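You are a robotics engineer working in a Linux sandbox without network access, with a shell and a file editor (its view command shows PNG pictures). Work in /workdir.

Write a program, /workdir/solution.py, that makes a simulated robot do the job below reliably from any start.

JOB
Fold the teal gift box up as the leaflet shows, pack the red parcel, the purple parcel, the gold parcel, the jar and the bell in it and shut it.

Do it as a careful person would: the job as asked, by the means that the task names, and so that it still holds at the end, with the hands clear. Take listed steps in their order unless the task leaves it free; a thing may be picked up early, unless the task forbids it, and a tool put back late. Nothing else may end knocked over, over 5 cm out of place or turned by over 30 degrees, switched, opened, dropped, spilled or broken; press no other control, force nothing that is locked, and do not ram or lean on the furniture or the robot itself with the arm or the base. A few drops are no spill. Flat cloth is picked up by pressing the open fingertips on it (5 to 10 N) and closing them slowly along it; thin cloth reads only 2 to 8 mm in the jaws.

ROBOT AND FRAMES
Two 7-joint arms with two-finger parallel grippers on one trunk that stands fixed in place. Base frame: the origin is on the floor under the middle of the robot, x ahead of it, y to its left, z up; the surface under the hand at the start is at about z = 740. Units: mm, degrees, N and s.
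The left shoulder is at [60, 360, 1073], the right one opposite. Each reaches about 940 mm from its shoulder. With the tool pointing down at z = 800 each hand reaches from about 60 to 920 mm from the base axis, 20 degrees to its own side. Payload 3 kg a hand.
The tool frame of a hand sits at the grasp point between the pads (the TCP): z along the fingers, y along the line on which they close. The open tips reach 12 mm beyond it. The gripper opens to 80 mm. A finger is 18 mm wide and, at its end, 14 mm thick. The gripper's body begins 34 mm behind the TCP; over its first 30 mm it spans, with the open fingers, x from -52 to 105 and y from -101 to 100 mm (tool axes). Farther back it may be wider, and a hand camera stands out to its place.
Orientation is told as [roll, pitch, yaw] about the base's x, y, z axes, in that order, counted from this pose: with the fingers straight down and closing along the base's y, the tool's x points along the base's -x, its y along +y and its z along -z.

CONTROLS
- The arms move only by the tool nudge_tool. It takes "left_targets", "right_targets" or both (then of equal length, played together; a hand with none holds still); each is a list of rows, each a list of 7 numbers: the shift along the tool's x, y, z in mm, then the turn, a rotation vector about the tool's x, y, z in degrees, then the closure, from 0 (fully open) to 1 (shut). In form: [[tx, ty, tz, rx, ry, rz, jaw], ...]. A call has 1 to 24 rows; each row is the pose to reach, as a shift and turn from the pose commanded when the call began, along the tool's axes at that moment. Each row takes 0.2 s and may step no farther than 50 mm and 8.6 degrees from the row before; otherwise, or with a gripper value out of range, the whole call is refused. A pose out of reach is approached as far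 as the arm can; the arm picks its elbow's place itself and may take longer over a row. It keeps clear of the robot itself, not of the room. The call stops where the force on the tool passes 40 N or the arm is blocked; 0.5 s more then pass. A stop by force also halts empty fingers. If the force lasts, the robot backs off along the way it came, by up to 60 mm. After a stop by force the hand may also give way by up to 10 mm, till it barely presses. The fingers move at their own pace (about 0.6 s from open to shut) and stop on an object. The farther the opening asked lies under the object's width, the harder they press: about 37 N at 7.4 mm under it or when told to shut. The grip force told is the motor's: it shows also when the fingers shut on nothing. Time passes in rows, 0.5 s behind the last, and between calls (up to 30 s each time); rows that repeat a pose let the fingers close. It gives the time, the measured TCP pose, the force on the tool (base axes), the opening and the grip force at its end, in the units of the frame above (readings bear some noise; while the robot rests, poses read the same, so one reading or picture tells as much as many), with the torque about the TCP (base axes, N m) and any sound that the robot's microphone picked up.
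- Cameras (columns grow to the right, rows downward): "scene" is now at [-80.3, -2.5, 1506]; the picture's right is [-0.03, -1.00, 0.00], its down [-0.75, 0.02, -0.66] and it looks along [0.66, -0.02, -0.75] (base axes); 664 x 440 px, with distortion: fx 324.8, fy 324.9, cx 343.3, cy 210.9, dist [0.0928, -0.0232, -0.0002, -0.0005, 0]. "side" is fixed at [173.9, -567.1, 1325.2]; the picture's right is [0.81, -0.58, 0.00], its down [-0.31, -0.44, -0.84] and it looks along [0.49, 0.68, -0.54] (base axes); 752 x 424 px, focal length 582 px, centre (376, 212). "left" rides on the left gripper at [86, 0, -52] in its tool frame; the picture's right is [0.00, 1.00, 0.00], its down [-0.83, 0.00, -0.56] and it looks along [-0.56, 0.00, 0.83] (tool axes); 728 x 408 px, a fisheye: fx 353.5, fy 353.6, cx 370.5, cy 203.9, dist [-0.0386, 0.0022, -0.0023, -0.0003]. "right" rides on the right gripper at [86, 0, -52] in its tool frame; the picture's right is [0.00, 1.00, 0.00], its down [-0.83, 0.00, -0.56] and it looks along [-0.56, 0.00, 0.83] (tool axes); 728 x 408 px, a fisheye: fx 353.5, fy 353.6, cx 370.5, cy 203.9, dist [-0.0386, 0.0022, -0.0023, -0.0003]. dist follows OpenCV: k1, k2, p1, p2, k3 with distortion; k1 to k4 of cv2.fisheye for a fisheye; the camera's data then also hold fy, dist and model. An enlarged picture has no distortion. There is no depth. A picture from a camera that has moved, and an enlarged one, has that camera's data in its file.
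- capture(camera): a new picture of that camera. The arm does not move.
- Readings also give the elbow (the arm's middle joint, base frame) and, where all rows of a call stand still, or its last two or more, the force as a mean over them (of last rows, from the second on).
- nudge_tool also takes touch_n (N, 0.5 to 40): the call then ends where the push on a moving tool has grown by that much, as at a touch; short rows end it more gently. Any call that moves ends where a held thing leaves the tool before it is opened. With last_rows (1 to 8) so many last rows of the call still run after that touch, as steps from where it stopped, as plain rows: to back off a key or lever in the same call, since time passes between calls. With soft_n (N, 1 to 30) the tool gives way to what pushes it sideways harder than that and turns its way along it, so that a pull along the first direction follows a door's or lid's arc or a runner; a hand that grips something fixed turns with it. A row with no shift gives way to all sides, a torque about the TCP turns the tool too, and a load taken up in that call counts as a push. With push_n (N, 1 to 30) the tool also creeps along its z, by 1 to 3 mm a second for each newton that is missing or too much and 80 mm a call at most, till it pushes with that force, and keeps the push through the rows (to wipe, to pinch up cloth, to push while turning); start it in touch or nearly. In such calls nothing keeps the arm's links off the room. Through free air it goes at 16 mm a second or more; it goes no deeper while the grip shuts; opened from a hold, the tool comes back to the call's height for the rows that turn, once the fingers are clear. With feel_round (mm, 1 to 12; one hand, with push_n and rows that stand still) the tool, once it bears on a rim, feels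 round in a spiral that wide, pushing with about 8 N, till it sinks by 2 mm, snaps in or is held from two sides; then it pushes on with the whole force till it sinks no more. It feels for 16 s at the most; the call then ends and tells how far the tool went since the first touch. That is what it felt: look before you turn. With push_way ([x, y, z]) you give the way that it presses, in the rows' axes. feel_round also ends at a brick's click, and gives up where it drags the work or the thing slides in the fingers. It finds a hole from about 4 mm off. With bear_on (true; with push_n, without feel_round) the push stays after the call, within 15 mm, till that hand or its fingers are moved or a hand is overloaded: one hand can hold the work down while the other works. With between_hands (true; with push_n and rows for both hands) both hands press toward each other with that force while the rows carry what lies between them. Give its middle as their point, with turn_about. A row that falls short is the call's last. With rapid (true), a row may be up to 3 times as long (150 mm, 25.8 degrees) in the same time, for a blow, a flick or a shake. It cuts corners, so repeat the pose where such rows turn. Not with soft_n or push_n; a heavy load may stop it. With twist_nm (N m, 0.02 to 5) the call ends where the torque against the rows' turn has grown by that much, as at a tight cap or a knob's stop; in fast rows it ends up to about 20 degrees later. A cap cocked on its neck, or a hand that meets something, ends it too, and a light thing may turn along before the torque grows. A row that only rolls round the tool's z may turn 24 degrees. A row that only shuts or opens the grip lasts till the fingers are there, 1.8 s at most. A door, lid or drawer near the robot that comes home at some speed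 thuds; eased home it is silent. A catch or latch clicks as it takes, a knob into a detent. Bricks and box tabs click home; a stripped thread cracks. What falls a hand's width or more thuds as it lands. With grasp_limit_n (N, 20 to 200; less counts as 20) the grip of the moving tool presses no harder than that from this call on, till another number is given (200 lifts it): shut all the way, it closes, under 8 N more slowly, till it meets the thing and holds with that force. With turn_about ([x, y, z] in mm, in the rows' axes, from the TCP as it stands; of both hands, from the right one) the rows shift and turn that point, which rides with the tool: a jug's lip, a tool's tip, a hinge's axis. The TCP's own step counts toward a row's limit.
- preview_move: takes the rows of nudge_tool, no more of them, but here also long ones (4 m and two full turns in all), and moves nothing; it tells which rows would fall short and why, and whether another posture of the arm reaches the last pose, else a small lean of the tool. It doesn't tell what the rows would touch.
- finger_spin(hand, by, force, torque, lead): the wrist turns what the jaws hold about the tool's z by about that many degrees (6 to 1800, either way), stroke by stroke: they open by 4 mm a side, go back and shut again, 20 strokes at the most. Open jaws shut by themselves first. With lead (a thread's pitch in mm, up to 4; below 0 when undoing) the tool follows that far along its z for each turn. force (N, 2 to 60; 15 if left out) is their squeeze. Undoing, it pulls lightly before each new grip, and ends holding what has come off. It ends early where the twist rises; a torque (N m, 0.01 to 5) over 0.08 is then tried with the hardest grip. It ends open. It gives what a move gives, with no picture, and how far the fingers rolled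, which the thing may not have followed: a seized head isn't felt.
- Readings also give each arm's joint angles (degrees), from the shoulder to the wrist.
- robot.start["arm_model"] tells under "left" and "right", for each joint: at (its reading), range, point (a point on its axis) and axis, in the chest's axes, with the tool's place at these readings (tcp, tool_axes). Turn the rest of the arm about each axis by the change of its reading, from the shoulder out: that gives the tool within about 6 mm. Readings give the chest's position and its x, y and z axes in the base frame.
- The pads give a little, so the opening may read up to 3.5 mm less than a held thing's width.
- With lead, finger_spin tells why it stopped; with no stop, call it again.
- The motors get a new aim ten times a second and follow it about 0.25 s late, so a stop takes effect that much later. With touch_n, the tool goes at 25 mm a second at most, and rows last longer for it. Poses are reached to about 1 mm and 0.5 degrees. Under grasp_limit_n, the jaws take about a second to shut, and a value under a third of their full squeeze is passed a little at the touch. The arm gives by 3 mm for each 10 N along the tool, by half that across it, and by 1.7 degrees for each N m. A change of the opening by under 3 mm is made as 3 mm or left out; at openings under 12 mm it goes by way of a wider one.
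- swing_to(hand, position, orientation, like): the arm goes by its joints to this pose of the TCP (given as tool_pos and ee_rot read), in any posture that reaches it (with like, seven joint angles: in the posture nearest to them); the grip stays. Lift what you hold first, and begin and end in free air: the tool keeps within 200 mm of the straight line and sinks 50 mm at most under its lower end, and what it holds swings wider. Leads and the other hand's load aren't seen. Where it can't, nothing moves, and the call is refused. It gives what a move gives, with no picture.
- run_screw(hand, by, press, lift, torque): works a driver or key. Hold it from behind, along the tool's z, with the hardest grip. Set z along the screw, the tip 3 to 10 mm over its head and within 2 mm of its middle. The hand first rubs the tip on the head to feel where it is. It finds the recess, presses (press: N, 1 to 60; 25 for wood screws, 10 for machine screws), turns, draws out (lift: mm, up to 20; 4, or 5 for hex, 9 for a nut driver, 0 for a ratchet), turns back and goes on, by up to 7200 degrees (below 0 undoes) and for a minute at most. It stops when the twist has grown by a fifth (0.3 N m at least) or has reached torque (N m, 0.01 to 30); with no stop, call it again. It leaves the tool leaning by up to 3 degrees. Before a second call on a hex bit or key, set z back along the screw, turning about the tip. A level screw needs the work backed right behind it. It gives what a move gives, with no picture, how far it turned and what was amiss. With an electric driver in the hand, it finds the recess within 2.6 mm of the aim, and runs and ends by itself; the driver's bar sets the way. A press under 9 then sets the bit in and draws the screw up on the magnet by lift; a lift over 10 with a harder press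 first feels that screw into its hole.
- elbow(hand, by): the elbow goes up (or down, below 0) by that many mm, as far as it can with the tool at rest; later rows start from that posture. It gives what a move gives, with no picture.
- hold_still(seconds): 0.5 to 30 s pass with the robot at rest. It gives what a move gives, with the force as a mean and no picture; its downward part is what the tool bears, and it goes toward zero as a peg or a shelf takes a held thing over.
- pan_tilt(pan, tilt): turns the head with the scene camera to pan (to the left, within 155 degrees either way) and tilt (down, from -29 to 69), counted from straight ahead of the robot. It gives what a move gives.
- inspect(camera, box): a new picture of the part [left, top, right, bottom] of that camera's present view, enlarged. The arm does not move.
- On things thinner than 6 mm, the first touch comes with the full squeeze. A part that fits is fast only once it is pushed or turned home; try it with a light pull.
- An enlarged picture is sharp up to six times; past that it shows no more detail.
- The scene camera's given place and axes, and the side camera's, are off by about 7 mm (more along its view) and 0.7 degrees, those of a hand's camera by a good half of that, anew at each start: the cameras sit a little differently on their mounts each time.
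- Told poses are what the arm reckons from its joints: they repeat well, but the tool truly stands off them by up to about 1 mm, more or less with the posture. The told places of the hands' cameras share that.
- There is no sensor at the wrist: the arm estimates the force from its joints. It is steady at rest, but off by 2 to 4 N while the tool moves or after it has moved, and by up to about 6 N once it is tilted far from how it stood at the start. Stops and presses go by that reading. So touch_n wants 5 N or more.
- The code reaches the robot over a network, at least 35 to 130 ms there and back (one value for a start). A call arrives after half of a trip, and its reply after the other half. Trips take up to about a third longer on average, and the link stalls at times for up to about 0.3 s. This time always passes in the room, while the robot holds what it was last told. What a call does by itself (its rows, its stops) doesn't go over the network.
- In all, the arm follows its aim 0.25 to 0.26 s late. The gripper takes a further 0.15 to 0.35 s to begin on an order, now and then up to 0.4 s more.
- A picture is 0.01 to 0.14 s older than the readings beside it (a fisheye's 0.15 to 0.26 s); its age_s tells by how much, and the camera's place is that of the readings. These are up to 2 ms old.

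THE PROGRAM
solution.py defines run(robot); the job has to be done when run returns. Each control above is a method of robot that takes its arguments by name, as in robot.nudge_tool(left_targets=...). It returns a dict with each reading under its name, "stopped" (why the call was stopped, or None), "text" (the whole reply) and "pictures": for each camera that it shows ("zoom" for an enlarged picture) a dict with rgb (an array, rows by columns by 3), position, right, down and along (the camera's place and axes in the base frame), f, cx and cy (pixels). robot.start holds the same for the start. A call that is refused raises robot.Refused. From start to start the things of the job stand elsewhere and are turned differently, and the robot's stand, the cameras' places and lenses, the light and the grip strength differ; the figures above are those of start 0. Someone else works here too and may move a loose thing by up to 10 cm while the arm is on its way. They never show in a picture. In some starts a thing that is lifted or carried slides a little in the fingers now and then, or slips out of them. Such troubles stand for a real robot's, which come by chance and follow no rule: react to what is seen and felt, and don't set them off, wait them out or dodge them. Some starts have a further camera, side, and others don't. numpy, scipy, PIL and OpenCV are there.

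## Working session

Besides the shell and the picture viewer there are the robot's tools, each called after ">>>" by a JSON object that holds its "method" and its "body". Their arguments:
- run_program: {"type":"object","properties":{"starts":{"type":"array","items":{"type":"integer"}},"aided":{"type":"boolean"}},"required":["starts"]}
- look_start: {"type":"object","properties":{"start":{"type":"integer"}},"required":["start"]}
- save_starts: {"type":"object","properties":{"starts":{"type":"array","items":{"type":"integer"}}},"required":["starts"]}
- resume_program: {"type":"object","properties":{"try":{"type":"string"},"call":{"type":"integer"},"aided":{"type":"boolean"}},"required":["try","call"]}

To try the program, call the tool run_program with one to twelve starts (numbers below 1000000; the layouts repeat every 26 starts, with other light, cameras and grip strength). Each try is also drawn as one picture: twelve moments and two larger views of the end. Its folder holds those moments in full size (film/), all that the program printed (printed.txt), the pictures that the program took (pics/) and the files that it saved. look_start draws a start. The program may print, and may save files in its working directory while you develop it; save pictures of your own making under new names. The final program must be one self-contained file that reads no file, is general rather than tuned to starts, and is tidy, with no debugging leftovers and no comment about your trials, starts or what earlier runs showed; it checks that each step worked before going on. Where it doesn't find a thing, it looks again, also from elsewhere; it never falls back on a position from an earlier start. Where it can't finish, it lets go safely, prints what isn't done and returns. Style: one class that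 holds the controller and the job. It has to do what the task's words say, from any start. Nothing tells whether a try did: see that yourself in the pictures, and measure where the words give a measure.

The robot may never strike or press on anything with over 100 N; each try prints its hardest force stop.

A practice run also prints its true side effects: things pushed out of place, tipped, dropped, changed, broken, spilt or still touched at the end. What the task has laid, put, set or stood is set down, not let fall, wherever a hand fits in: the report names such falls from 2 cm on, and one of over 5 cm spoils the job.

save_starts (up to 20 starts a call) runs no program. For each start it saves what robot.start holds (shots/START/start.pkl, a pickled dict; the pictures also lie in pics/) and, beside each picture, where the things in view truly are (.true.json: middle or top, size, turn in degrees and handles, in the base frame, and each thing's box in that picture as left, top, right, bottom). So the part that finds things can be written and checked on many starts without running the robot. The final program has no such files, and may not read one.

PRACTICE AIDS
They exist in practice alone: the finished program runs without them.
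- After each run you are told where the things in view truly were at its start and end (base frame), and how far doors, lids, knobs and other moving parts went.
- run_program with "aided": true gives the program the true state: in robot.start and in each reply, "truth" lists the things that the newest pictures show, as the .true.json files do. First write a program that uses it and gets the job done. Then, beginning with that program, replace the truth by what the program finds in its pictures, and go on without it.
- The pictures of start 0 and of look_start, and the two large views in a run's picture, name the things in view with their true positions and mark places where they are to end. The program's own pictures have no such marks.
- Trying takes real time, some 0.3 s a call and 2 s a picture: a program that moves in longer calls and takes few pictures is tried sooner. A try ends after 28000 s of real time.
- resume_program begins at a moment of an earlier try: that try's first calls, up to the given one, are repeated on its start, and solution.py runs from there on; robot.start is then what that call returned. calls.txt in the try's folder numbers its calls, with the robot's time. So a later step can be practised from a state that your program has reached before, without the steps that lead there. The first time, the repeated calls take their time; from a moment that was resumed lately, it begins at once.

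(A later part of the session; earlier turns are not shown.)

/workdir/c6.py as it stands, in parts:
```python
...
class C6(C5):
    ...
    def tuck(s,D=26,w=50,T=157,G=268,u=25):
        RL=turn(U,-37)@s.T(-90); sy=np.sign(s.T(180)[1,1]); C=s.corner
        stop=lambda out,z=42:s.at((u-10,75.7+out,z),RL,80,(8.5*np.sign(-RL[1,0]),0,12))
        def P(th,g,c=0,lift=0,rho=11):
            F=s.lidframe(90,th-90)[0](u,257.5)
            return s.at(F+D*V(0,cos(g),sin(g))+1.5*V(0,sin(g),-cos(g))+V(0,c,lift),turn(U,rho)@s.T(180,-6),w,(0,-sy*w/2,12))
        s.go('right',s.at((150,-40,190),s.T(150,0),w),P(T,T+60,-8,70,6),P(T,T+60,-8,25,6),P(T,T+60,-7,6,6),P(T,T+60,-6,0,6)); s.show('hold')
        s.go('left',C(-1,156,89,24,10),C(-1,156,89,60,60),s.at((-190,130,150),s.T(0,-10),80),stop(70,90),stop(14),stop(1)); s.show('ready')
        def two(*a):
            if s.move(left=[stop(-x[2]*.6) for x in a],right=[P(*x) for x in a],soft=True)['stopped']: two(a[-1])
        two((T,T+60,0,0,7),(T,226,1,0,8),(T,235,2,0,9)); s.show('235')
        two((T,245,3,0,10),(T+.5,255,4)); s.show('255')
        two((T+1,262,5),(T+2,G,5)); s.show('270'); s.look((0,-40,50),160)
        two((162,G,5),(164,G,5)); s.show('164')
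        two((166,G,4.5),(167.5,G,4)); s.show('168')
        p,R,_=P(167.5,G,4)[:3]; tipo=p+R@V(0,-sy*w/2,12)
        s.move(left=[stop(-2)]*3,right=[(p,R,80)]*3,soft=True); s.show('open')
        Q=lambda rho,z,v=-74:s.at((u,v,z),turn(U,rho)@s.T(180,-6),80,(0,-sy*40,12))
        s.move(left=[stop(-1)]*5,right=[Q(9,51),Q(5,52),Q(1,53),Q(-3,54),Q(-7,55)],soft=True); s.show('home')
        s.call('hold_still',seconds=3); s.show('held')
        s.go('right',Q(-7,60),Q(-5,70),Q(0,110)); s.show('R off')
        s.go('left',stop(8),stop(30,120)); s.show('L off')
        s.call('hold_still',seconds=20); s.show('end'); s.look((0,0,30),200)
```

```bash
cd /workdir && sed -i 's/right=\[(p,R,80)\]\*3/right=[(p,R,0.)]*3/' c6.py && cat can.py c2.py c4.py c5.py fold.py | cut -c1-260; cat /tmp/t5.py; python /tmp/t5.py | tail -12 | cut -c1-220
```

```text
from fold import *
SH={'left':V(60,360,0),'right':V(60,-360,0)}
HAND={1:'right',-1:'left'}
up=lambda p,dz:(p[0]+UP*dz,*p[1:])
class Abort(Exception): pass
class Can(Job2):
    def park(s,h,z=200):
        sg=1 if h=='right' else -1
        return s.at((sg*300,20,z),s.T(90+sg*90),60)
    def move(s,soft=False,**k):
        r=super().move(**k)
        if not soft and (r['stopped'] or 'short by' in r['text']): s.show('ABORT'); raise Abort()
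        return r
    def M(s,h): return s.B.T@np.array(s.last[h+'_moment'])*1000
    def carry(s,path,A=79):
        h='left'; R=s.T(-90)
        pose=lambda z,w:s.at((-121.5-2*(w>31),45,z),R,w,(0,0,12))
        s.go(h,pose(100,36),pose(24,36),pose(24,30),pose(24,0)); s.show('pinch',[h])
        cur=V(*s.o[:2],s.yaw); way=[up(pose(24,0),3)]
        for q in path:
            n=int(max(abs(q[2]-cur[2])/6,np.hypot(*(q-cur)[:2])/20))+1
            for x in np.linspace(cur,q,n+1)[1:]: s.setbox(*x); way.append(up(pose(24,0),3))
            cur=q
        s.go(h,*way,pose(24,0),pose(24,0)); s.show('carried',[h])
        s.go(h,pose(24,30)); s.go(h,pose(90,30)); s.show('up',[h])
    def side(s,h,sg,a0,v,top=156,lean=-12):
        def push(a,out=0):
            a=max(a,a0); c=min(6,2.2/sin(min(a,90)))+max(0,a-135)/10-out; w=50 if a<60 else 30 if a<85 else 20
            if a<90: r,z=L*cos(a)+1.5*sin(a),max(3.5,1.5+L*sin(a)-1.5*cos(a)-6-a/25)
            else: r,z=(L-9)*cos(a)+1.5*sin(a),1.5+(L-9)*sin(a)-1.5*cos(a)
            if a>90: z-=c*sin(a-90); c*=cos(a-90)
            R=turn((0,sg,0),2)@s.T(-90*np.sign(v),lean*min(1,max(0,a-a0)/50))
            return s.at((sg*(121.5+r-c),v,z),R,w,(0,w/2*np.sign(R[0,1]*sg),12))
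        s.go(h,*[up(push(0,13),dz) for dz in (90,25,8,2,0)],push(0,7),push(0,3),*[push(a) for a in (a0,a0+4,a0+9,a0+15,38,46)]); s.show('45',[h])
        s.go(h,*[push(a) for a in np.linspace(55,136,9)]); s.show('136',[h])
        s.go(h,*[push(a) for a in np.linspace(141,top,4)]); s.show('top',[h])
        s.call('hold_still',seconds=2); s.show('held',[h])
        s.go(h,push(140),push(120),push(102),push(92,3),push(90,14),up(push(90,14),70)); s.show('rel',[h])
    def press(s,h,u,v,psi,lean=-10,w=50,depth=7,roll=0):
        pose=lambda z:s.at((u,v,z),turn((0,1,0),roll)@s.T(psi,lean),w,(8,0,12))
        s.go(h,pose(100),pose(25),pose(9),pose(5),pose(3),pose(3-depth/2),pose(3-depth)); s.show('hold',[h])
    def rock(s,h,sg,psi,D=9,P=24,top=28):
        H=V(sg*121.5,0,0); e=V(sg,0,0); ax=np.cross(UP,e); R1=s.T(psi); sy=np.sign(R1[:,1]@e)
        def inner(z,w,phi,wc): return s.at(H-e*D+UP*z,turn(ax,-phi)@R1,wc,(0,-sy*(w/2+9),12))
        def show(t): print('  ',t,s.tip(h,(0,sy*s.wd(h)/2,12)),s.tip(h,(0,-sy*(s.wd(h)/2+9),12)),f"{np.degrees(np.arcsin(sy*s.R(h)[2,1])):.1f} F{s.B.T@s.F(h)} w{s.wd(h)} g{s.g(h)}",s.angles())
        w=L+3+D-9
        s.go(h,*[inner(z,w,-2,w) for z in (70,30,12,7,5,3.5,2,0,-2)]); show('touch')
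        zt=s.tip(h,(0,-sy*(w/2+9),12))[2]; k=np.clip(s.F(h)[2]/(zt+2),1.8,3); zi=zt-P/k
        wc=w-3.2
        s.go(h,inner(zi,w,-2,w),inner(zi,w,-2,wc),step=3); show(f'press k{k:.1f}')
        for i in range(4):
            if s.g(h)>11: break
            wc-=3.2; s.go(h,(None,None,J(wc))); show('sq')
        w=s.wd(h)+2
        s.go(h,*[inner(zi,w,phi,wc) for phi in (2,6,10,14,18)]); show('18')
        if s.g(h)<9: wc-=3.2; w-=1.5
        s.go(h,*[inner(zi,w,phi,wc) for phi in (18,20,23,26,top,top,top,top,top)]); show('rocked'); ok=s.g(h)>3
        s.go(h,inner(zi,w,20,wc),inner(zi,w,13,wc),inner(3,w,11,w+6),inner(6,w,11,w+6),inner(12,w,11,w+6),inner(70,w,3,w+6)); show('rel')
        return ok
    def sides(s,a0,top=141,w=60,lean=-4):
        def push(sg,a,out=0):
            a=max(a,a0[sg]); c=min(6,1.9/sin(min(a,90)))-out
            if a<90: r,z=L*cos(a)+1.5*sin(a),max(3.5,1.5+L*sin(a)-1.5*cos(a)-7-a/45)
            else: r,z=(L-9)*cos(a)+1.5*sin(a),1.5+(L-9)*sin(a)-1.5*cos(a)
            if a>90: z-=c*sin(a-90)/2; c*=cos(a-90)
            return s.at((sg*(121.5+r-c),0,z),s.T(90+90*sg,lean),w,(-8.5,0,12))
        both=lambda f:s.move(left=f(-1),right=f(1)); m=min(a0.values())
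        both(lambda sg:[up(push(sg,0,13),dz) for dz in (110,25,8,2,0)]); s.show('down')
        both(lambda sg:[push(sg,0,7),push(sg,0,3),*[push(sg,a) for a in (m,m+4,m+9,m+15,38,46)]]); s.show('45')
        both(lambda sg:[push(sg,a) for a in np.linspace(55,top,10)]); s.show('top')
        s.call('hold_still',seconds=4); s.show('held')
        both(lambda sg:[push(sg,120),push(sg,100),push(sg,80,3),push(sg,70,8),up(push(sg,70,8),70)]); s.show('rel')
    def hold(s,sg,u=55,v=0,lean=-10,w=50,depth=7):
        h=HAND[sg]; pose=lambda z:s.at((sg*u,v,z),s.T(90+90*sg,lean),w,(8,0,12))
        s.go(h,pose(100),pose(25),pose(9),pose(5),pose(3),pose(3-depth/2),pose(3-depth)); s.show('hold',[h])
    def ear(s,sg,sv,A=87,top=160,z=24,dwell=1.5):
        h=HAND[sg]; R=s.T(90); sy=np.sign(R[0,1]*sg)
        def P(a,w,out=0,A=A):
            n=V(sg*sin(A),0,-cos(A)); e=V(0,sv,0)*cos(a)-n*sin(a); m=n*cos(a)+V(0,sv,0)*sin(a)
            c=V(sg*(121.5+(z+8)*cos(A)),sv*71,0)+e*(43 if a<90 else 34 if a<120 else 34+(a-120)/8)+m*(1.5+out)
            c+=V(sg*10*(a<90),sv*9,0); c[2]=z
            return s.at(c,R,w,(0,-sy*w/2,12))
        g=38*np.tan(np.radians(180-top))+3.2
        s.go(h,up(P(-60,64,9),70),P(-60,64,9),P(-48,60),*[P(a,56) for a in (-36,-24,-12,0,12,25,40,55,70,85,100,115)]); s.show('115',[h])
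        s.go(h,P(125,42,A=88),P(135,42,A=88),P(145,28,A=89),P(top-5,28,A=90),P(top,g,A=90)); s.show(f'top g{s.g(h)}',[h])
        s.call('hold_still',seconds=dwell)
        s.go(h,P(145,40,A=88),P(130,56),P(115,56),P(100,56,2),P(91,56,8),up(P(91,56,8),60)); s.show('rel',[h])
    def lift(s,h,sv,u,v0,Ls,a,c,tilt,out=0,w=80,dz=8):
        R=turn((-sv,0,0),tilt)@s.T(180 if h=='right' else 0)
        return s.at((u,v0+sv*(Ls*cos(a)+1.5*sin(a)-c+out),1.5+Ls*sin(a)-1.5*cos(a)-dz),R,w,(0,w/2*np.sign(R[1,1]*sv),12))
    def front(s,u=42,t=22,lean=-12):
        h='right'; Rt=lambda t:turn((1,0,0),t)@s.T(180,lean); R=Rt(t); sy=np.sign(R[1,1])
        ledge=lambda v,z:s.at((u,v,z),R,80,(0,-sy*40,-6))
        def B(a,out=0):
            if a<68: return ledge(-74-87*cos(a)-(1.5+out)*sin(a),1.5+87*sin(a)-(1.5+out)*cos(a))
            return s.at((u,-74-70*cos(a)-(1.5+out)*sin(a),1.5+70*sin(a)-(1.5+out)*cos(a)),R,80,(0,-sy*40,12))
        s.go(h,ledge(-186,110),ledge(-186,20),ledge(-186,-4),ledge(-174,-4),ledge(-162,-4),*[B(a) for a in (3,8,15,23,31,39,48,57,66,75,84,92,96,96)]); s.show('96',[h])
        s.go(h,B(84),B(70),B(58),B(48),B(45,8),up(B(45,8),10),ledge(-170,90),ledge(-185,125)); s.show('rel',[h])
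    def roll(s,u=48,w=37,lean=-12):
        h='right'; Rt=lambda t:turn((1,0,0),t)@s.T(180,lean); sy=np.sign(Rt(0)[1,1]); d=lambda a:V(0,-cos(a),sin(a))
        def A(f,c,r,t,back,out=0,wc=w):
            top=min(90,max(c/2,c-12))
            return s.at(V(u,-74,1.5)+45*d(f)+7*d(f+top)+r*d(f+c)+(1.5+out)*d(f+c-90),Rt(t),wc,(0,sy*(wc/2+back),12))
        s.go(h,up(A(45,0,34,5,10,28),55),A(45,0,34,5,10,28),A(45,0,34,5,10,5),*[A(f,8,34,5,10) for f in (55,65,75,83,90)]); s.show('90',[h])
        for pts in (((90,22,34,5,10),(90,34,34,5,10),(90,46,35,5,10)),((90,58,36,8,10),(90,70,36,12,10)),((90,80,27,16,0),(90,90,27,16,0)),((90,100,27,16,0),(90,112,28,12,0)),((90,124,31,6,0),(90,135,36,0,0))):
            s.go(h,*[A(*p,-3) for p in pts]); s.show(f'over {pts[-1]}',[h])
            if s.F(h)[2]>25: raise Abort()
        s.look((0,-70,20),120)
        for wc,z in ((28,17),(20,14),(12,12)):
            s.go(h,s.at((u,-76+wc/2,z),Rt(0),wc,(0,0,12))); s.show(f'w{wc} g{s.g(h)}',[h])
        s.go(h,s.at((u,-70.5,12),Rt(0),0,(0,0,12))); s.show(f'shut g{s.g(h)}',[h])
        s.go(h,s.at((u,-70.5,12),Rt(0),30,(0,0,12))); s.show(f'open',[h])
    def ratchet(s,h,sg,psi,P=22):
        e=V(sg,0,0); ax=np.cross(UP,e); R1=s.T(psi); sy=np.sign(R1[:,1]@e)
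        def inner(z,w,phi,wc=None): return s.at(e*(121.5-D)+UP*z,turn(ax,-phi)@R1,w if wc is None else wc,(0,-sy*(w/2+9),12))
        def show(t): print('  ',t,s.tip(h,(0,sy*s.wd(h)/2,12))[::2],s.tip(h,(0,-sy*(s.wd(h)/2+9),12))[::2],f"{np.degrees(np.arcsin(sy*s.R(h)[2,1])):.1f} F{(s.B.T@s.F(h))[::2]} w{s.wd(h)} g{s.g(h)} t{s.last['time_s']}",np.array(s.last[h+'_joint angles']).astype
        def squeeze(wc,g,n):
            for i in range(n):
                if s.g(h)>g: break
                wc-=3.2; s.go(h,(None,None,J(wc)),(None,None,J(wc))); show('sq')
            return wc
        w=51; D=10
        s.go(h,*[inner(z,w,-2) for z in (70,30,12,7,5,3.5,2,0,-2)]); show('touch')
        zt=s.tip(h,(0,-sy*(w/2+9),12))[2]; k=np.clip(s.F(h)[2]/(zt+2),1.8,3); zi=zt-P/k
        for n,(D,wc) in enumerate(((10,44),(14,47),(13,35))):
            s.go(h,inner(zt+.3,w,-2),inner(zt+.3,(w+wc)/2,-2,wc),inner(zt+.3,wc,-2)); show('close')
            if n==2 and s.g(h)<9: break
            s.go(h,inner(zi,wc,-2),inner(zi,wc,-2,wc-3.2),step=4); show('sq')
            wc=squeeze(wc-3.2,12,2)
            seen=s.tip(h,(0,sy*s.wd(h)/2,12))[0]*sg-121.5-(44.5,43.4,41)[n]
            w=s.wd(h)+1
            if n==0: s.go(h,inner(zi,w,31,wc),turn=1.5)
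            else:
                for phi in (9,20):
                    s.go(h,inner(zi,s.wd(h),phi,wc),turn=3); show(f'ph{phi}'); wc=squeeze(wc,8,1)
                s.go(h,inner(zi,s.wd(h),31,wc),turn=3)
            show('top'); w=s.wd(h)
            s.go(h,*[inner(zi,w,31,wc)]*3,inner(zt,w,31,wc),inner(zt+2,w+4,31,57),inner(zt+2,57,31),inner(zt+2,57,-2)); show('back'); w=57
            s.o=s.o+s.B@e*(seen-3); print('   est',s.o)
        s.go(h,inner(zt,20,-1,20),inner(zt+1,8,0,0),inner(zt+1,6,0,0)); show('shut')
from can import *
class C2(Can):
    def lift_side(s,h,sg,psi,P=22,D=10,tilt=10):
        e=V(sg,0,0); ax=np.cross(UP,e); R1=s.T(psi); sy=np.sign(R1[:,1]@e)
        def inner(z,w,phi,wc=None): return s.at(e*(121.5-D)+UP*z,turn(ax,-phi)@R1,w if wc is None else wc,(0,-sy*(w/2+9),12))
        def show(t): print('  ',t,s.tip(h,(0,sy*s.wd(h)/2,12))[::2],f"{np.degrees(np.arcsin(sy*s.R(h)[2,1])):.1f} F{(s.B.T@s.F(h))[::2]} w{s.wd(h)} g{s.g(h)} t{s.last['time_s']}",s.angles())
        w=51; wc=44
        s.go(h,*[inner(z,w,-2) for z in (70,30,12,7,5,3.5,2,0,-2)]); show('touch')
        zt=s.tip(h,(0,-sy*(w/2+9),12))[2]; k=np.clip(s.F(h)[2]/(zt+2),1.8,3); zi=zt-P/k
        s.go(h,inner(zt+.3,w,-2),inner(zt+.3,(w+wc)/2,-2,wc),inner(zt+.3,wc,-2))
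        s.go(h,inner(zi,wc,-2),inner(zi,wc,-2,wc-3.2),step=4); wc-=3.2; show('sq')
        for i in range(2):
            if s.g(h)>12: break
            wc-=3.2; s.go(h,(None,None,J(wc))); show('sq')
        w=s.wd(h)+1
        z0=s.tip(h,(0,sy*s.wd(h)/2,12))[2]
        s.go(h,inner(zi,w,31,wc),turn=2.5); show('top'); w=s.wd(h)
        s.call('hold_still',seconds=2)
        s.go(h,inner(zt,w,31,wc),inner(zt+2,w+4,31,54),inner(zt+2,54,31),inner(zt+8,54,0)); show('back')
        def outer(r,z,phi,w,wc=None): return s.at(e*(121.5+r)+UP*z,turn(ax,-phi)@R1,w if wc is None else wc,(0,sy*w/2,12))
        mid=lambda r,z,phi,w:s.at(e*(121.5+r)+UP*z,turn(ax,-phi)@R1,w,(0,0,12))
        z=z0+2.2
        for w in (28,36):
            s.go(h,outer(50,z+10,-tilt,54),outer(48,z+5,-tilt,44,w),outer(46,z+2,-tilt,w),outer(43,z+.5,-tilt,w),outer(39,z,-tilt,w),outer(35,z,-tilt,w),outer(32,z,-tilt,w)); show('under')
            s.go(h,outer(32,z,-tilt,w-2,0),outer(32,z,-tilt,w-5,0),outer(32,z,-tilt,22,0),outer(32,z,-tilt,20,0)); show('shut')
            r=s.go(h,outer(32,z+4,-tilt,16,0),outer(32,z+9,-tilt,13,0),outer(32,z+15,-tilt,10,0),outer(30,z+21,-8,8,0),outer(28,z+26,-4,6,0),outer(25,z+30,0,6,0),soft=True); show('0')
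            if not r['stopped']:
                psi=np.clip((s.wd(h)-2.6)*11,0,40)
                r=s.go(h,outer(10,41,psi,5,0),turn=4,step=4,soft=True); show(f'turn {psi:.0f}')
            if not r['stopped']: break
            s.go(h,(s.pos(h)+UP*15,None,J(54))); s.locate()
        s.call('hold_still',seconds=1)
        s.o=s.o+s.B@e*4; print('  est',s.o)
        s.go(h,mid(4,42,psi,64),mid(8,44,psi/2,64),mid(10,36,0,64),mid(10,14,0,64)); show('open')
        s.go(h,mid(8,14,0,0),mid(6,14,0,0),mid(4,17,0,0),mid(2,21,0,0),mid(0,25,0,0),mid(0,28,0,0)); show('deep')
        s.cmd[h]=(V(*s.cmd[h][0][:2],s.pos(h)[2]),s.cmd[h][1])
    def drag(s,h,path):
        p=s.loc(s.cmd[h][0]); R=s.B.T@s.cmd[h][1]; pose=lambda dz:s.at(p+UP*dz,R,0)
        cur=V(*s.o[:2],s.yaw); way=[pose(4)]
        for q in path:
            n=int(max(abs(q[2]-cur[2])/6,np.hypot(*(q-cur)[:2])/20))+1
            for x in np.linspace(cur,q,n+1)[1:]: s.setbox(*x); way.append(pose(4))
            cur=q
        s.go(h,*way,pose(1),pose(1)); s.show('carried',[h])
    def let_go(s,h,sg):
        p=s.loc(s.cmd[h][0]); R=s.B.T@s.cmd[h][1]; e=V(sg,0,0)
        s.go(h,s.at(p,R,40),s.at(p+UP*70,R,40)); s.show('let go',[h])
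    def side(s,h,sg,a0,v,psi=90,top=158,lean=0,dwell=8):
        R=s.T(psi,lean); sy=np.sign(R[0,1]*sg)
        def push(a,out=0):
            c=2+max(0,a-135)/10-out
            if a<90: r,z=L*cos(a)+1.5*sin(a),1.5+L*sin(a)-1.5*cos(a)-9
            else: r,z=(L-9)*cos(a)+1.5*sin(a),1.5+(L-9)*sin(a)-1.5*cos(a)
            if a>90: z-=c*sin(a-90); c*=cos(a-90)
            return s.at((sg*(121.5+r-c),v,z),R,0,(0,-sy*(13 if a<90 else 10),12))
        s.go(h,up(push(a0,16),70),push(a0,16),push(a0,5),*[push(a) for a in np.linspace(a0,136,10)]); s.show('136',[h])
        s.go(h,*[push(a) for a in np.linspace(141,top,4)]); s.show('top',[h])
        s.call('hold_still',seconds=dwell); s.show('held',[h])
        s.go(h,push(140),push(120),push(102),push(92,3),push(90,14),up(push(90,14),70)); s.show('rel',[h])
from c2 import *
U=V(1,0,0); PIN=0
def frame(z,x): return np.array([x,np.cross(z,x),z]).T
class C4(C2):
    def lidframe(s,b,c=0):
        t=V(0,cos(b+c),sin(b+c)); n=V(0,-t[2],t[1]); H=V(0,74.2,1.5)+45.1*V(0,cos(b),sin(b))
        return (lambda u,v:H+(v-119.3)*t+u*U),t,n
    def grip(s,H,e,n,k,a,p,r,w,off=0):
        """hand along a panel that is hinged at H (flat along e, folding toward n), leaning by p toward k"""
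        d=e*cos(a)+n*sin(a); m=n*cos(a)-e*sin(a)
        return s.at(H+d*r+m*off,frame(-(d*cos(p)+k*sin(p)),s.cam*(k*cos(p)-d*sin(p))),w,(0,0,12))
    def back(s,x,ur=60,ul=-80,p=55,b0=56,tilt=42):
        RR=s.T(180,-8); s.cam=-1; E=V(0,-75.5,0)
        def tipped(pose,f):
            M=s.B@turn(U,f)@s.B.T; o=s.W(*E); return (o+M@(pose[0]-o)+UP*min(f,14)*1.5,M@pose[1],pose[2])
        s.wall=wall=lambda z,w:s.at((ur,-70.6,z),RR,w,(0,0,12))
        def G(b,a,w,r=19,off=0,p=p):
            P,t,n=s.lidframe(b); return s.grip(P(ul,257.5),t,n,-U,a,p,r,w,off)
        s.go('right',wall(14,30),wall(12,0),wall(12,0)); s.show('pinch',['right'])
        s.o[0]=x
        s.go('right',*[tipped(wall(12,0),f) for f in np.linspace(0,tilt,11)[1:]]); s.show('up',['right'])
        s.go('left',s.at((-250,150,250),s.T(150,0),80),tipped(G(0,0,80,75),tilt),tipped(G(0,0,80),tilt),*[tipped(G(0,0,0),tilt)]*3); s.show('flap',['left'])
        fs=np.linspace(tilt,0,11)[1:]
< truncated lines 223-253 >
...)
        s.unflap=[G(0,30,-22,10),G(0,42,-15,15),G(0,42,0,15),G(0,42,45,15)]
    def unwing(s,sg,b):
        G=lambda *a:s.Gw(sg,b,*a)
        return [G(0,30,-22,12),G(0,40,-12,17),G(0,40,0,17),G(0,40,45,17),up(G(0,40,70,17),50)]
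    def shut(s,b0=38,ul=-50,ur=80):
        RR=s.T(180,-38); RL=s.T(0,-12); sy=np.sign(RL[1,1]); ax=-RR[:,2]
        wall=lambda back,w:s.at(V(ur,-70.6,29)+UP*back,RR,w,(0,0,12))
        s.go('right',wall(70,36),wall(25,36),wall(0,36),wall(0,0),wall(0,0)); s.show('hold',['right'])
        s.setbox(525,s.o[1],-90); s.go('right',up(wall(0,0),3),wall(0,0),step=10)
        def push(th,out=0,b=90):
            b=min(th,b); P,t,n=s.lidframe(b,th-b)
            p=P(ul,259)-n*1.5+V(0,out,-11) if th<90 else P(ul,246)-n*(1.5+out)
            return s.at(p,RL,80,(0,sy*40,12))
        s.go('left',up(push(b0,18),90),push(b0,18),push(b0,5),*[push(a) for a in np.linspace(b0,86,8)]); s.show('86')
        s.go('left',*[push(a) for a in np.linspace(93,130,6)]); s.show('130'); s.look((0,20,70),200)
        s.go('right',wall(0,30),wall(0,30),wall(25,30),s.at((130,-110,75),RR,30),s.at((150,-170,140),s.T(180,-20),30),s.at((150,-300,300),s.T(150,0),30)); s.show('off',['right'])
        for a in (140,150,160,166,172,178,181):
            s.go('left',push(a-2),push(a)); s.show(f'{a}',['left'])
            if a==160: s.look((0,20,40),160)
            if s.F('left')[2]>20: break
        s.look((0,20,40),160)
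        s.call('hold_still',seconds=3)
        s.go('left',up(push(180),6),up(push(180),12)); s.show('rel',['left']); s.look((0,20,40),160)
        s.go('left',up(push(180),25),up(push(180),40),step=4); s.show('rel',['left']); s.look((0,20,40),160)
from c4 import *
class C5(C4):
    def pick(s,*a):
        for i in range(3):
            try: return s.pick1(*a)
            except Abort: pass
    def pick1(s,name,wid,z,wc,yaw=None):
        h='right'; t=s.truth[name]; c=V(*t['centre'][:2],740)
        if yaw is None: yaw=(t['yaw']-45+90)%180-90+45
        R=Rz(yaw)@R0; P=lambda dz,w:(c+UP*(dz+12),R,J(w))
        s.go(h,P(110,wid+24),P(45,wid+24),P(z,wid+24),P(z,wid+6),P(z,wid+6))
        s.go(h,P(z,wc),P(z,wc),P(z,wc)); s.show(f'{name} g{s.g(h)}',[h]); s.go(h,P(z+8,wc),P(z+70,wc)); s.wc=wc
        s.show(f'{name} g{s.g(h)}',[h])
    def items(s): print('   ',' '.join(f"{k[:3]}{s.loc(s.truth[k]['centre'])}y{(s.truth[k]['yaw']-s.yaw)%180:.0f}" for k in ('red parcel','purple parcel','gold parcel','jar','bell') if k in s.truth))
    def put(s,u,v,psi,wid,z,via=()):
        h='right'; R=s.T(psi); P=lambda u,dz,w=s.wc,v=v:s.at((u,v,z+3+dz),R,w,(0,0,12)); u0=via[0] if via else u
        s.go(h,P(250,70,v=-10),P(u0,70,v=-10),P(u0,40),P(u0,25),P(u0,12),P(u0,3))
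        if via: s.go(h,*[P(x,3) for x in via],step=6); s.show(f'pushed g{s.g(h)}',[h]); s.locate(); s.go(h,P(u,3),step=12)
        s.go(h,P(u,0),P(u,-.5)); s.show(f'down g{s.g(h)}',[h])
        d=-np.sign(u)*1.5*(abs(u)>50)
        s.go(h,P(u+d,0,wid+5),P(u+d,0,wid+5),P(u+d,0,wid+5),P(u+d,20,wid+5),P(u+d,70,wid+5),P(250,90,wid+5,-10)); s.show('put',[h]); s.locate(); s.items()
    def pack(s):
        s.pick('red parcel',50,19,46); s.put(-72,6,90,50,19)
        s.pick('purple parcel',50,19,46); s.put(-4,6,90,50,19)
        s.pick('gold parcel',50,19,46); s.put(73,6,90,50,19,(65,35.5))
        s.pick('jar',41,17,37,90); s.put(22,-19,180,41,17)
        s.pick('bell',12,26,3,90); s.put(22,30,180,14,26)
    def shut(s,b0=38,ul=-10,ur=92):
        RR=s.T(180,-42); RL=s.T(0,-12); sy=np.sign(RL[1,1]); ax=-RR[:,2]
        wall=lambda back,w:s.at(V(ur,-70.6,33)+UP*back,RR,w,(0,0,12))
        s.go('right',wall(70,22),wall(25,22),wall(0,22),wall(0,0),wall(0,0),grasp_limit_n=200); s.show('hold',['right'])
        s.setbox(525,s.o[1],-90); s.go('right',wall(0,0),step=10)
        def push(th,out=0,b=90):
            b=min(th,b); P,t,n=s.lidframe(b,th-b)
            p=P(ul,259)-n*1.5+V(0,out,-13) if th<90 else P(ul,241)-n*(1.5+out)
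            return s.at(p,RL,80,(0,sy*40,12))
        s.go('left',up(push(b0,18),90),push(b0,18),push(b0,5),*[push(a) for a in np.linspace(b0,86,8)]); s.show('86')
        s.go('left',*[push(a) for a in np.linspace(92,108,4)]); s.show('108'); s.call('capture',camera='scene')
        s.go('right',wall(0,20),wall(0,20),wall(0,20)); s.show('open')
        s.go('right',s.at((ur+25,-70.6,62),RR,20,(0,0,12)),s.at((220,-110,110),RR,20),s.at((330,-110,200),s.T(150,0),30)); s.show('off',['right'])
        for a in (120,135,150,160,166,172,178,181):
            s.go('left',push(a-2),push(a),step=10); s.show(f'{a}',['left'])
            if a in(160,172): s.call('capture',camera='left')
            if s.F('left')[2]>18: return
        s.call('capture',camera='left')
        s.call('hold_still',seconds=3)
        s.go('left',up(push(180),6),up(push(180),12)); s.show('rel',['left']); s.call('capture',camera='left')
        s.go('left',up(push(180),25),up(push(180),40),step=4); s.show('rel',['left']); s.call('capture',camera='left')
    def wingpinch(s,sg,b):
        h=HAND[sg]; G=lambda *a:s.Gw(sg,b,*a)
        s.go(h,up(G(0,70,90),40),G(0,70,55),G(0,70),*[G(0,0)]*3); s.show('pinched',[h])
    def wingfold(s,sg,b,w=0,top=108):
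        h=HAND[sg]; G=lambda *a:s.Gw(sg,b,*a)
        s.go(h,*[G(a,0) for a in np.linspace(0,top,15)[1:]]); s.show('turned',[h])
        s.call('hold_still',seconds=2)
        s.go(h,*[G(a,0) for a in np.linspace(top,62,7)[1:]],G(62,30),G(62,30,52),G(30,38,52,0),G(0,38,40,0)); s.show('over',[h])
        s.hem(h,G,w)
    def lid(s,x=460,b=59,b2=54):
        s.back(x,b0=b); s.flap(b,b)
        s.go('right',s.at((220,0,180),s.T(150,-20),70))
        s.wingpinch(1,b); s.hemflap(b); s.call('hold_still',seconds=5)
        s.go('left',*s.unflap); s.show('rel')
        s.move(left=[s.at((-230,150,260),s.T(60,0),70)],right=[s.Gw(1,b2,0,0)])
        s.wingpinch(-1,b2); s.wingfold(-1,b2); s.wingfold(1,b2,14); s.call('hold_still',seconds=4)
        s.go('right',*s.unwing(1,b2)); s.show('rel')
        s.go('left',s.Gw(-1,45,0,0,-23,1.5),*s.unwing(-1,45)); s.show('rel'); s.locate()
from prim import *
L=44.5
class Job2(Job):
    def wd(s,h): return s.last[h+'_gripper_width']
    def move(s,**k):
        r=super().move(**k)
        if 'short' in r['text']:
            print('  SHORT',[l for l in r['text'].split('\n') if 'short' in l][0][:200])
            for h in ('left','right'):
                if k.get(h) and np.linalg.norm(s.pos(h)-s.cmd[h][0])>12: s.sync(h)
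        return r
    def look(s,p=(0,0,20),size=260,cam='side'):
        if not hasattr(s,'pics'): s.pics=pickle.load(open('/workdir/shots/0/start.pkl','rb'))['pictures']
        s.zoom(cam,s.W(*p),size)
    def rock(s,h,sg,D=9,P=24):
        H=V(sg*121.5,0,0); e=V(sg,0,0); ax=np.cross(UP,e); R1=s.T(-90); sy=np.sign(R1[:,1]@e)
        def inner(z,w,phi,wc): return s.at(H-e*D+UP*z,turn(ax,-phi)@R1,wc,(0,-sy*(w/2+9),12))
        def show(t): print('  ',t,s.tip(h,(0,sy*s.wd(h)/2,12)),s.tip(h,(0,-sy*(s.wd(h)/2+9),12)),f"{np.degrees(np.arcsin(sy*s.R(h)[2,1])):.1f} F{s.B.T@s.F(h)} w{s.wd(h)} g{s.g(h)}",s.angles())
        w=L+3+D-9
        s.go(h,*[inner(z,w,-2,w) for z in (70,30,12,7,5,3.5,2,0,-2)]); show('touch')
        zt=s.tip(h,(0,-sy*(w/2+9),12))[2]; k=np.clip(s.F(h)[2]/(zt+2),1.8,3); zi=zt-P/k
        wc=w-3.2
        s.go(h,inner(zi,w,-2,w),inner(zi,w,-2,wc),step=3); show(f'press k{k:.1f}')
        for i in range(4):
            if s.g(h)>11: break
            wc-=3.2; s.go(h,(None,None,J(wc))); show('sq')
        w=s.wd(h)+2
        s.go(h,*[inner(zi,w,phi,wc) for phi in (2,6,10,14,18,22,22,22,22,22)]); show('rocked'); ok=s.g(h)>3
        s.go(h,inner(zi,w,14,wc),inner(zi,w,7,wc),inner(3,w,6,w+6),inner(6,w,6,w+6),inner(12,w,6,w+6),inner(70,w,0,w+6)); show('rel')
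        return ok
    def sides(s,a0=12,top=142,w=50):
        def push(sg,a,out=0):
            c=min(5,1.75/sin(min(a,90)))-out
            if a<90: r,z=L*cos(a)+1.5*sin(a),max(3,1.5+L*sin(a)-1.5*cos(a)-7-a/45)
            else: r,z=(L-9)*cos(a)+1.5*sin(a),1.5+(L-9)*sin(a)-1.5*cos(a)
            if a>90: z-=c*sin(a-90); c*=cos(a-90)
            R=turn((0,sg,0),2)@s.T(-90*sg,-10*min(1,max(0,a-a0)/50))
            return s.at((sg*(121.5+r-c),sg*50,z),R,w,(0,w/2*np.sign(R[0,1]*sg),12))
        up=lambda p,dz:(p[0]+UP*dz,*p[1:])
        both=lambda f:s.move(left=f(1),right=f(-1))
        both(lambda sg:[up(push(sg,a0,11),dz) for dz in (90,25,8,2,0)]); s.show('down')
        both(lambda sg:[push(sg,a0,5),push(sg,a0,2),*[push(sg,a) for a in (a0,a0+3,a0+7,a0+12,30,38,46)]]); s.show('45')
        both(lambda sg:[push(sg,a) for a in np.linspace(55,top,10)]); s.show('top')
        s.call('hold_still',seconds=5); s.show('held')
        both(lambda sg:[push(sg,120),push(sg,100),push(sg,80,3),push(sg,70,6),up(push(sg,70,6),70)]); s.show('rel')
    def pinch(s,h,sg,v,lean,psi):
        R=s.T(psi,lean); P=lambda u,z,w:s.at((sg*u,v,z),R,w,(0,0,12))
        s.go(h,P(126,100,36),P(126,28,36),P(122,28,36),P(122,28,0)); s.show('pinch',[h])
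    def unpinch(s,h):
        p,R=s.cmd[h]; s.go(h,(p,R,J(36)),(p+UP*75,))
    def ear(s,h,su,sv,psi0,top=150,r=38,out=6,dwell=4):
        way=su*sv
        def P(a,back=0,z=27):
            d=V(-su*sin(a),sv*cos(a),0); m=V(su*cos(a),sv*sin(a),0)
            R=s.T(psi0+way*(a*.5-7.5)); mm=Rz(way*(a*.5-7.5+45))@V(su,0,0)
            off=V(-8.5*np.sign(R[:,0]@mm),-12*np.sign(R[:,1]@mm),12)
            return s.at(V(su*(121.5+out),sv*71,z)+d*r+m*(1.5+back),R,0,off)
        s.go(h,P(0,8,100),P(0,8),*[P(a) for a in np.linspace(5,top,11)]); s.show('ear',[h])
        s.call('hold_still',seconds=dwell)
        s.go(h,P(top-17),P(top-34),P(top-51),P(top-68,3),P(top-68,3,100)); s.show('rel',[h])
    def hold(s,h,u,v,psi,lean,w=60,depth=8):
        R=s.T(psi,lean); off=(8*np.sign(-lean),0,12)
        pose=lambda z:s.at((u,v,z),R,w,off)
        s.go(h,pose(100),pose(25),pose(9),pose(5),pose(3),pose(3-depth/2),pose(3-depth)); s.show('hold',[h])
    def rise(s,h,dz=110):
        p,R=s.cmd[h]; s.go(h,(p+V(0,0,12),),(p+V(0,0,dz),))
    def side(s,h,sg,a0=9,top=143,w=50,v=50):
        def push(a,out=0):
            c=min(7,2.6/sin(min(a,90)))-out
            if a<90: r,z=L*cos(a)+1.5*sin(a),max(3,1.5+L*sin(a)-1.5*cos(a)-5-a/22)
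            else: r,z=(L-9)*cos(a)+1.5*sin(a),1.5+(L-9)*sin(a)-1.5*cos(a)
            if a>90: z-=c*sin(a-90)/2; c*=cos(a-90)
            R=turn((0,sg,0),2)@s.T(-90,-10*min(1,max(0,a-a0)/50))
            return s.at((sg*(121.5+r-c),v,z),R,w,(0,w/2*np.sign(R[0,1]*sg),12))
        up=lambda p,dz:(p[0]+UP*dz,*p[1:])
        s.go(h,*[up(push(a0,13),dz) for dz in (90,25,8,2,0)],push(a0,7),push(a0,3),*[push(a) for a in (a0,a0+4,a0+9,a0+15,31,38,46)]); s.show('45',[h])
        s.go(h,*[push(a) for a in np.linspace(55,top,10)]); s.show('top',[h])
        s.call('hold_still',seconds=4)
        s.go(h,push(120),push(100),push(80,3),push(70,6),up(push(70,6),70)); s.show('rel',[h])
    def ear(s,h,su,sv,psi0,top=147,r=36,z=26,a0=45,dwell=4,down=4):
        way=su*sv
        def P(a,z,w): return s.at(V(su*121.5,sv*71,z)+V(-su*sin(a),sv*cos(a),0)*r,s.T(psi0+way*a),w,(0,0,12))
        def Q(z,w): return s.at(V(su*124,sv*(71+r),z),s.T(psi0+way*a0),w,(0,0,12))
        s.go(h,Q(90,40),Q(z,40),P(a0/2,z,40)[:1],P(a0,z,40),P(a0,z,0)); s.show('grip',[h])
        s.go(h,P(a0,z-down,0),*[P(a,z-down,0) for a in np.linspace(a0,top,13)[1:]]); s.show('top',[h])
        s.call('hold_still',seconds=dwell)
        s.go(h,*[P(a,z-down,0) for a in np.linspace(top,90,8)[1:]],P(90,z,0),P(90,z,24),P(90,90,24)); s.show('rel',[h])
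    def front(s,u=-38):
        s.pinch('left',1,20,-15,-90); s.locate()
        p0,R=s.cmd['left']; E=V(0,-1,0); ax=np.cross(UP,E)
        def B(a,c,tilt,zmin=4,w=80):
            z=1.5+95*sin(a)-1.5*cos(a)-5-a/20; Rr=turn(ax,-tilt)@s.T(0)
            return s.at((u,-74-95*cos(a)-1.5*sin(a)+c,max(z,zmin)),Rr,w,(0,w/2*np.sign(Rr[:,1]@E),12))
        up=lambda p,dz:(p[0]+UP*dz,*p[1:])
        s.move(left=[(p0+UP*30,)]*5,right=[up(B(5,-8,-7),dz) for dz in (90,25,8,2,0)]); s.show('down')
        s.go('right',B(5,-3,-7),B(5,2,-7),B(5,6,-7),B(9,6,-5),B(13,6,-3)); s.show('edge')
        s.move(left=[(p0+UP*20,),(p0+UP*10,),(p0-UP*1,)],right=[B(17,6,0),B(21,6,0),B(26,5,0)]); s.show('26')
        s.go('right',*[B(a,4,0) for a in np.linspace(33,95,10)]); s.show('95'); s.look()
        s.call('hold_still',seconds=2)
        s.go('right',B(80,0,0),B(65,0,0),B(50,-4,0),up(B(50,-4,0),45)); s.show('rel')
    def roll(s,u=-38,w=44):
        Rr=s.T(0); sy=np.sign(Rr[1,1])
        def A(v,z,wc=w,back=0): return s.at((u,v,z),Rr,wc,(0,sy*(w/2+back),12))
        def up(a,c=0): return A(-74-87*cos(a)-1.5*sin(a)+c,1.5+87*sin(a)-1.5*cos(a),back=10)
        s.go('right',A(-160,130,back=10),A(-160,62,back=10),*[up(a) for a in (50,60,70,80,90)]); s.show('up')
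        def over(t):   # t: angle of the inner wall past upright
            top=min(t,90)*0.8 if t<110 else 72+min(18,(t-110)*.6)
            hv,hz=-74+7*sin(top),46.5+7*cos(top)
            if t<90: return A(hv+37*sin(t)-1.5*cos(t),hz+37*cos(t)+1.5*sin(t),back=10)
            return A(hv+27*sin(t)-1.5*cos(t),hz+27*cos(t)+1.5*sin(t))
        for ts in ((10,20,30,40,50),(60,70,80,89),(98,106,114),(122,130,136)):
            s.go('right',*[over(t) for t in ts]); s.show(f'over {ts[-1]}')
        s.look()
        for wc,z in ((32,22),(20,19),(0,18)):
            s.go('right',s.at((u,-70.5,z),Rr,wc,(0,0,12))); s.show(f'w{wc} g{s.g("right")}')
        s.look()
import sys; sys.path.insert(0,'/workdir')
from mock import *
import builtins,solution,c6,c5,c4,c2,can,fold,lib
for m in (c6,c5,c4,c2,lib,can,fold): m.print=lambda *a,**k:None
r=Mock(0,state('/workdir/runs/064_start0',61),True); s=c6.C6(r); s.look=lambda *a:None; s.setbox(481,191,-90); s.locate=lambda *a:None
s.truth={t['name']:t for t in json.load(open('/workdir/shots/0/pics/000_scene.true.json'))['things']}; s.truth['teal gift box']['centre']=[481,191,741]
def show(t,*a):
    builtins.print(t,[l[1] for l in r.log],min([l[3] for l in r.log]or[0]),'err',max([l[2] for l in r.log]or[0]),'dq',max([l[4] for l in r.log]or[0]),*[np.degrees(r.q[h][[2,4,5,6]]).astype(int) for h in r.q]); r.log.clear()
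s.show=show
solution.main(s); builtins.print(r.t)
235 [37] (51, 'lj2') err 0 dq 1 [  28   -9   76 -155] [ 24 -36  29 -10]
255 [30] (51, 'lj2') err 0 dq 1 [  28   -9   76 -155] [ 22 -38  28  -8]
270 [22] (51, 'lj2') err 0 dq 1 [  28   -9   75 -155] [ 22 -39  28  -8]
164 [19] (51, 'lj2') err 0 dq 1 [  28   -9   75 -155] [ 21 -40  27  -7]
168 [19] (51, 'lj2') err 0 dq 1 [  28   -9   76 -155] [ 20 -40  26  -6]
open [19] (51, 'lj2') err 0 dq 0 [  28   -9   76 -155] [ 20 -40  26  -6]
home [-8] (51, 'lj2') err 0 dq 5 [  28   -9   76 -155] [ 34 -23  39 -25]
held [] 0 err 0 dq 0 [  28   -9   76 -155] [ 34 -23  39 -25]
R off [-7] (53, 'rj2') err 0 dq 3 [  28   -9   76 -155] [ 34 -25  38 -21]
L off [22] (50, 'lj2') err 0 dq 3 [  29   -8   86 -156] [ 34 -25  38 -21]
end [] 0 err 0 dq 0 [  29   -8   86 -156] [ 34 -25  38 -21]
51.00000000000013
```

>>> {"method": "resume_program", "body": {"try": "064_start0", "call": 152, "aided": true}}

```text
start 0: the program ran to its end; ended at 464 s after 27 calls; force stops 0; side effects: none; picture: runs/073_start0/film.png
truly, at the start (base frame, mm): teal gift box middle [568.0, 123.0, 741.0], turned 4.0 degrees; red parcel middle [501.0, -100.0, 757.0], turned 152.0 degrees; teal gift box inside top [568.0, 125.0, 743.0], turned 4.0 degrees; purple parcel middle [614.0, -102.0, 757.0], turned -93.0 degrees; gold parcel middle [708.0, -207.0, 757.0], turned -125.0 degrees; jar middle [551.0, -200.0, 756.0], turned 7.0 degrees; bell middle [725.0, -69.0, 757.0], turned 180.0 degrees; teal gift box right back ear middle [705.0, 229.0, 741.0], turned to 0.0 degrees (shut 90.0, open 0.0); red saddle middle [598.0, -345.0, 760.0], turned -5.0 degrees; teal gift box back wall middle [561.0, 220.0, 741.0], turned to -0.0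 degrees (shut 90.0, open 0.0); teal gift box right lid wing middle [688.0, 323.0, 741.0], turned to 0.0 degrees (shut 90.0, open 0.0); teal gift box lid middle [555.0, 311.0, 741.0], turned to 0.0 degrees (shut 90.0, open 0.0); teal gift box right side middle [712.0, 133.0, 741.0], turned to 0.0 degrees (shut 90.0, open 0.0); wooden elephant middle [714.0, -452.0, 791.0], turned -86.0 degrees; red wheel with axle middle [598.0, -470.0, 768.0], turned -69.0 degrees; yellow seat middle [503.0, -345.0, 751.0], turned 3.0 degrees
truly, at the end (base frame, mm): teal gift box middle [466.0, 205.0, 741.0], turned -91.0 degrees; red parcel middle [475.0, 283.0, 760.0], turned 178.0 degrees; purple parcel middle [473.0, 233.0, 760.0], turned 178.0 degrees; gold parcel middle [470.0, 133.0, 760.0], turned 179.0 degrees; jar middle [445.0, 183.0, 759.0], turned 6.0 degrees; bell middle [497.0, 182.0, 760.0], turned 179.0 degrees; teal gift box lid middle [473.0, 205.0, 787.0], turned to 92.1 degrees (shut 90.0, open 0.0); teal gift box wall top middle [395.0, 207.0, 787.0], turned to 85.8 degrees (shut 90.0, open 0.0); teal gift box lid flap middle [403.0, 206.0, 769.0], turned to 87.5 degrees (shut 90.0, open 0.0); teal gift box inner wall middle [399.0, 207.0, 765.0], turned to 93.3 degrees (shut 90.0, open 0.0); teal gift box back wall middle [541.0, 203.0, 764.0], turned to 87.7 degrees (shut 90.0, open 0.0); teal gift box front wall middle [392.0, 207.0, 764.0], turned to 89.3 degrees (shut 90.0, open 0.0); teal gift box right front ear middle [393.0, 113.0, 764.0], turned to 89.6 degrees (shut 90.0, open 0.0); teal gift box right lid wing middle [467.0, 87.0, 770.0], turned to 87.4 degrees (shut 90.0, open 0.0); teal gift box right back ear middle [535.0, 107.0, 764.0],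 turned to 89.4 degrees (shut 90.0, open 0.0); teal gift box right side middle [463.0, 83.0, 764.0], turned to 89.1 degrees (shut 90.0, open 0.0)
truly, parts that move: teal gift box right back ear turns from 90 (shut) to 0 (open) degrees: 0 at the start, 0 to 90.1 on the way, 89.4 at the end; teal gift box back wall turns from 90 (shut) to 0 (open) degrees: -0 at the start, -0 to 90.6 on the way, 87.7 at the end; teal gift box right lid wing turns from 90 (shut) to 0 (open) degrees: 0 at the start, 0 to 97.5 on the way, 87.4 at the end; teal gift box lid turns from 90 (shut) to 0 (open) degrees: 0 at the start, 0 to 92.1 on the way, 92.1 at the end; teal gift box right side turns from 90 (shut) to 0 (open) degrees: 0 at the start, 0 to 89.1 on the way, 89.1 at the end; teal gift box left lid wing turns from 90 (shut) to 0 (open) degrees: 51.7 at the start, 51.6 to 92.5 on the way, 86.9 at the end; teal gift box lid flap turns from 90 (shut) to 0 (open) degrees: 59.5 at the start, 59.3 to 114.8 on the way, 87.5 at the end; teal gift box wall top turns from 90 (shut) to 0 (open) degrees: 85.8 at the start, 85.8 to 85.8 on the way, 85.8 at the end
```

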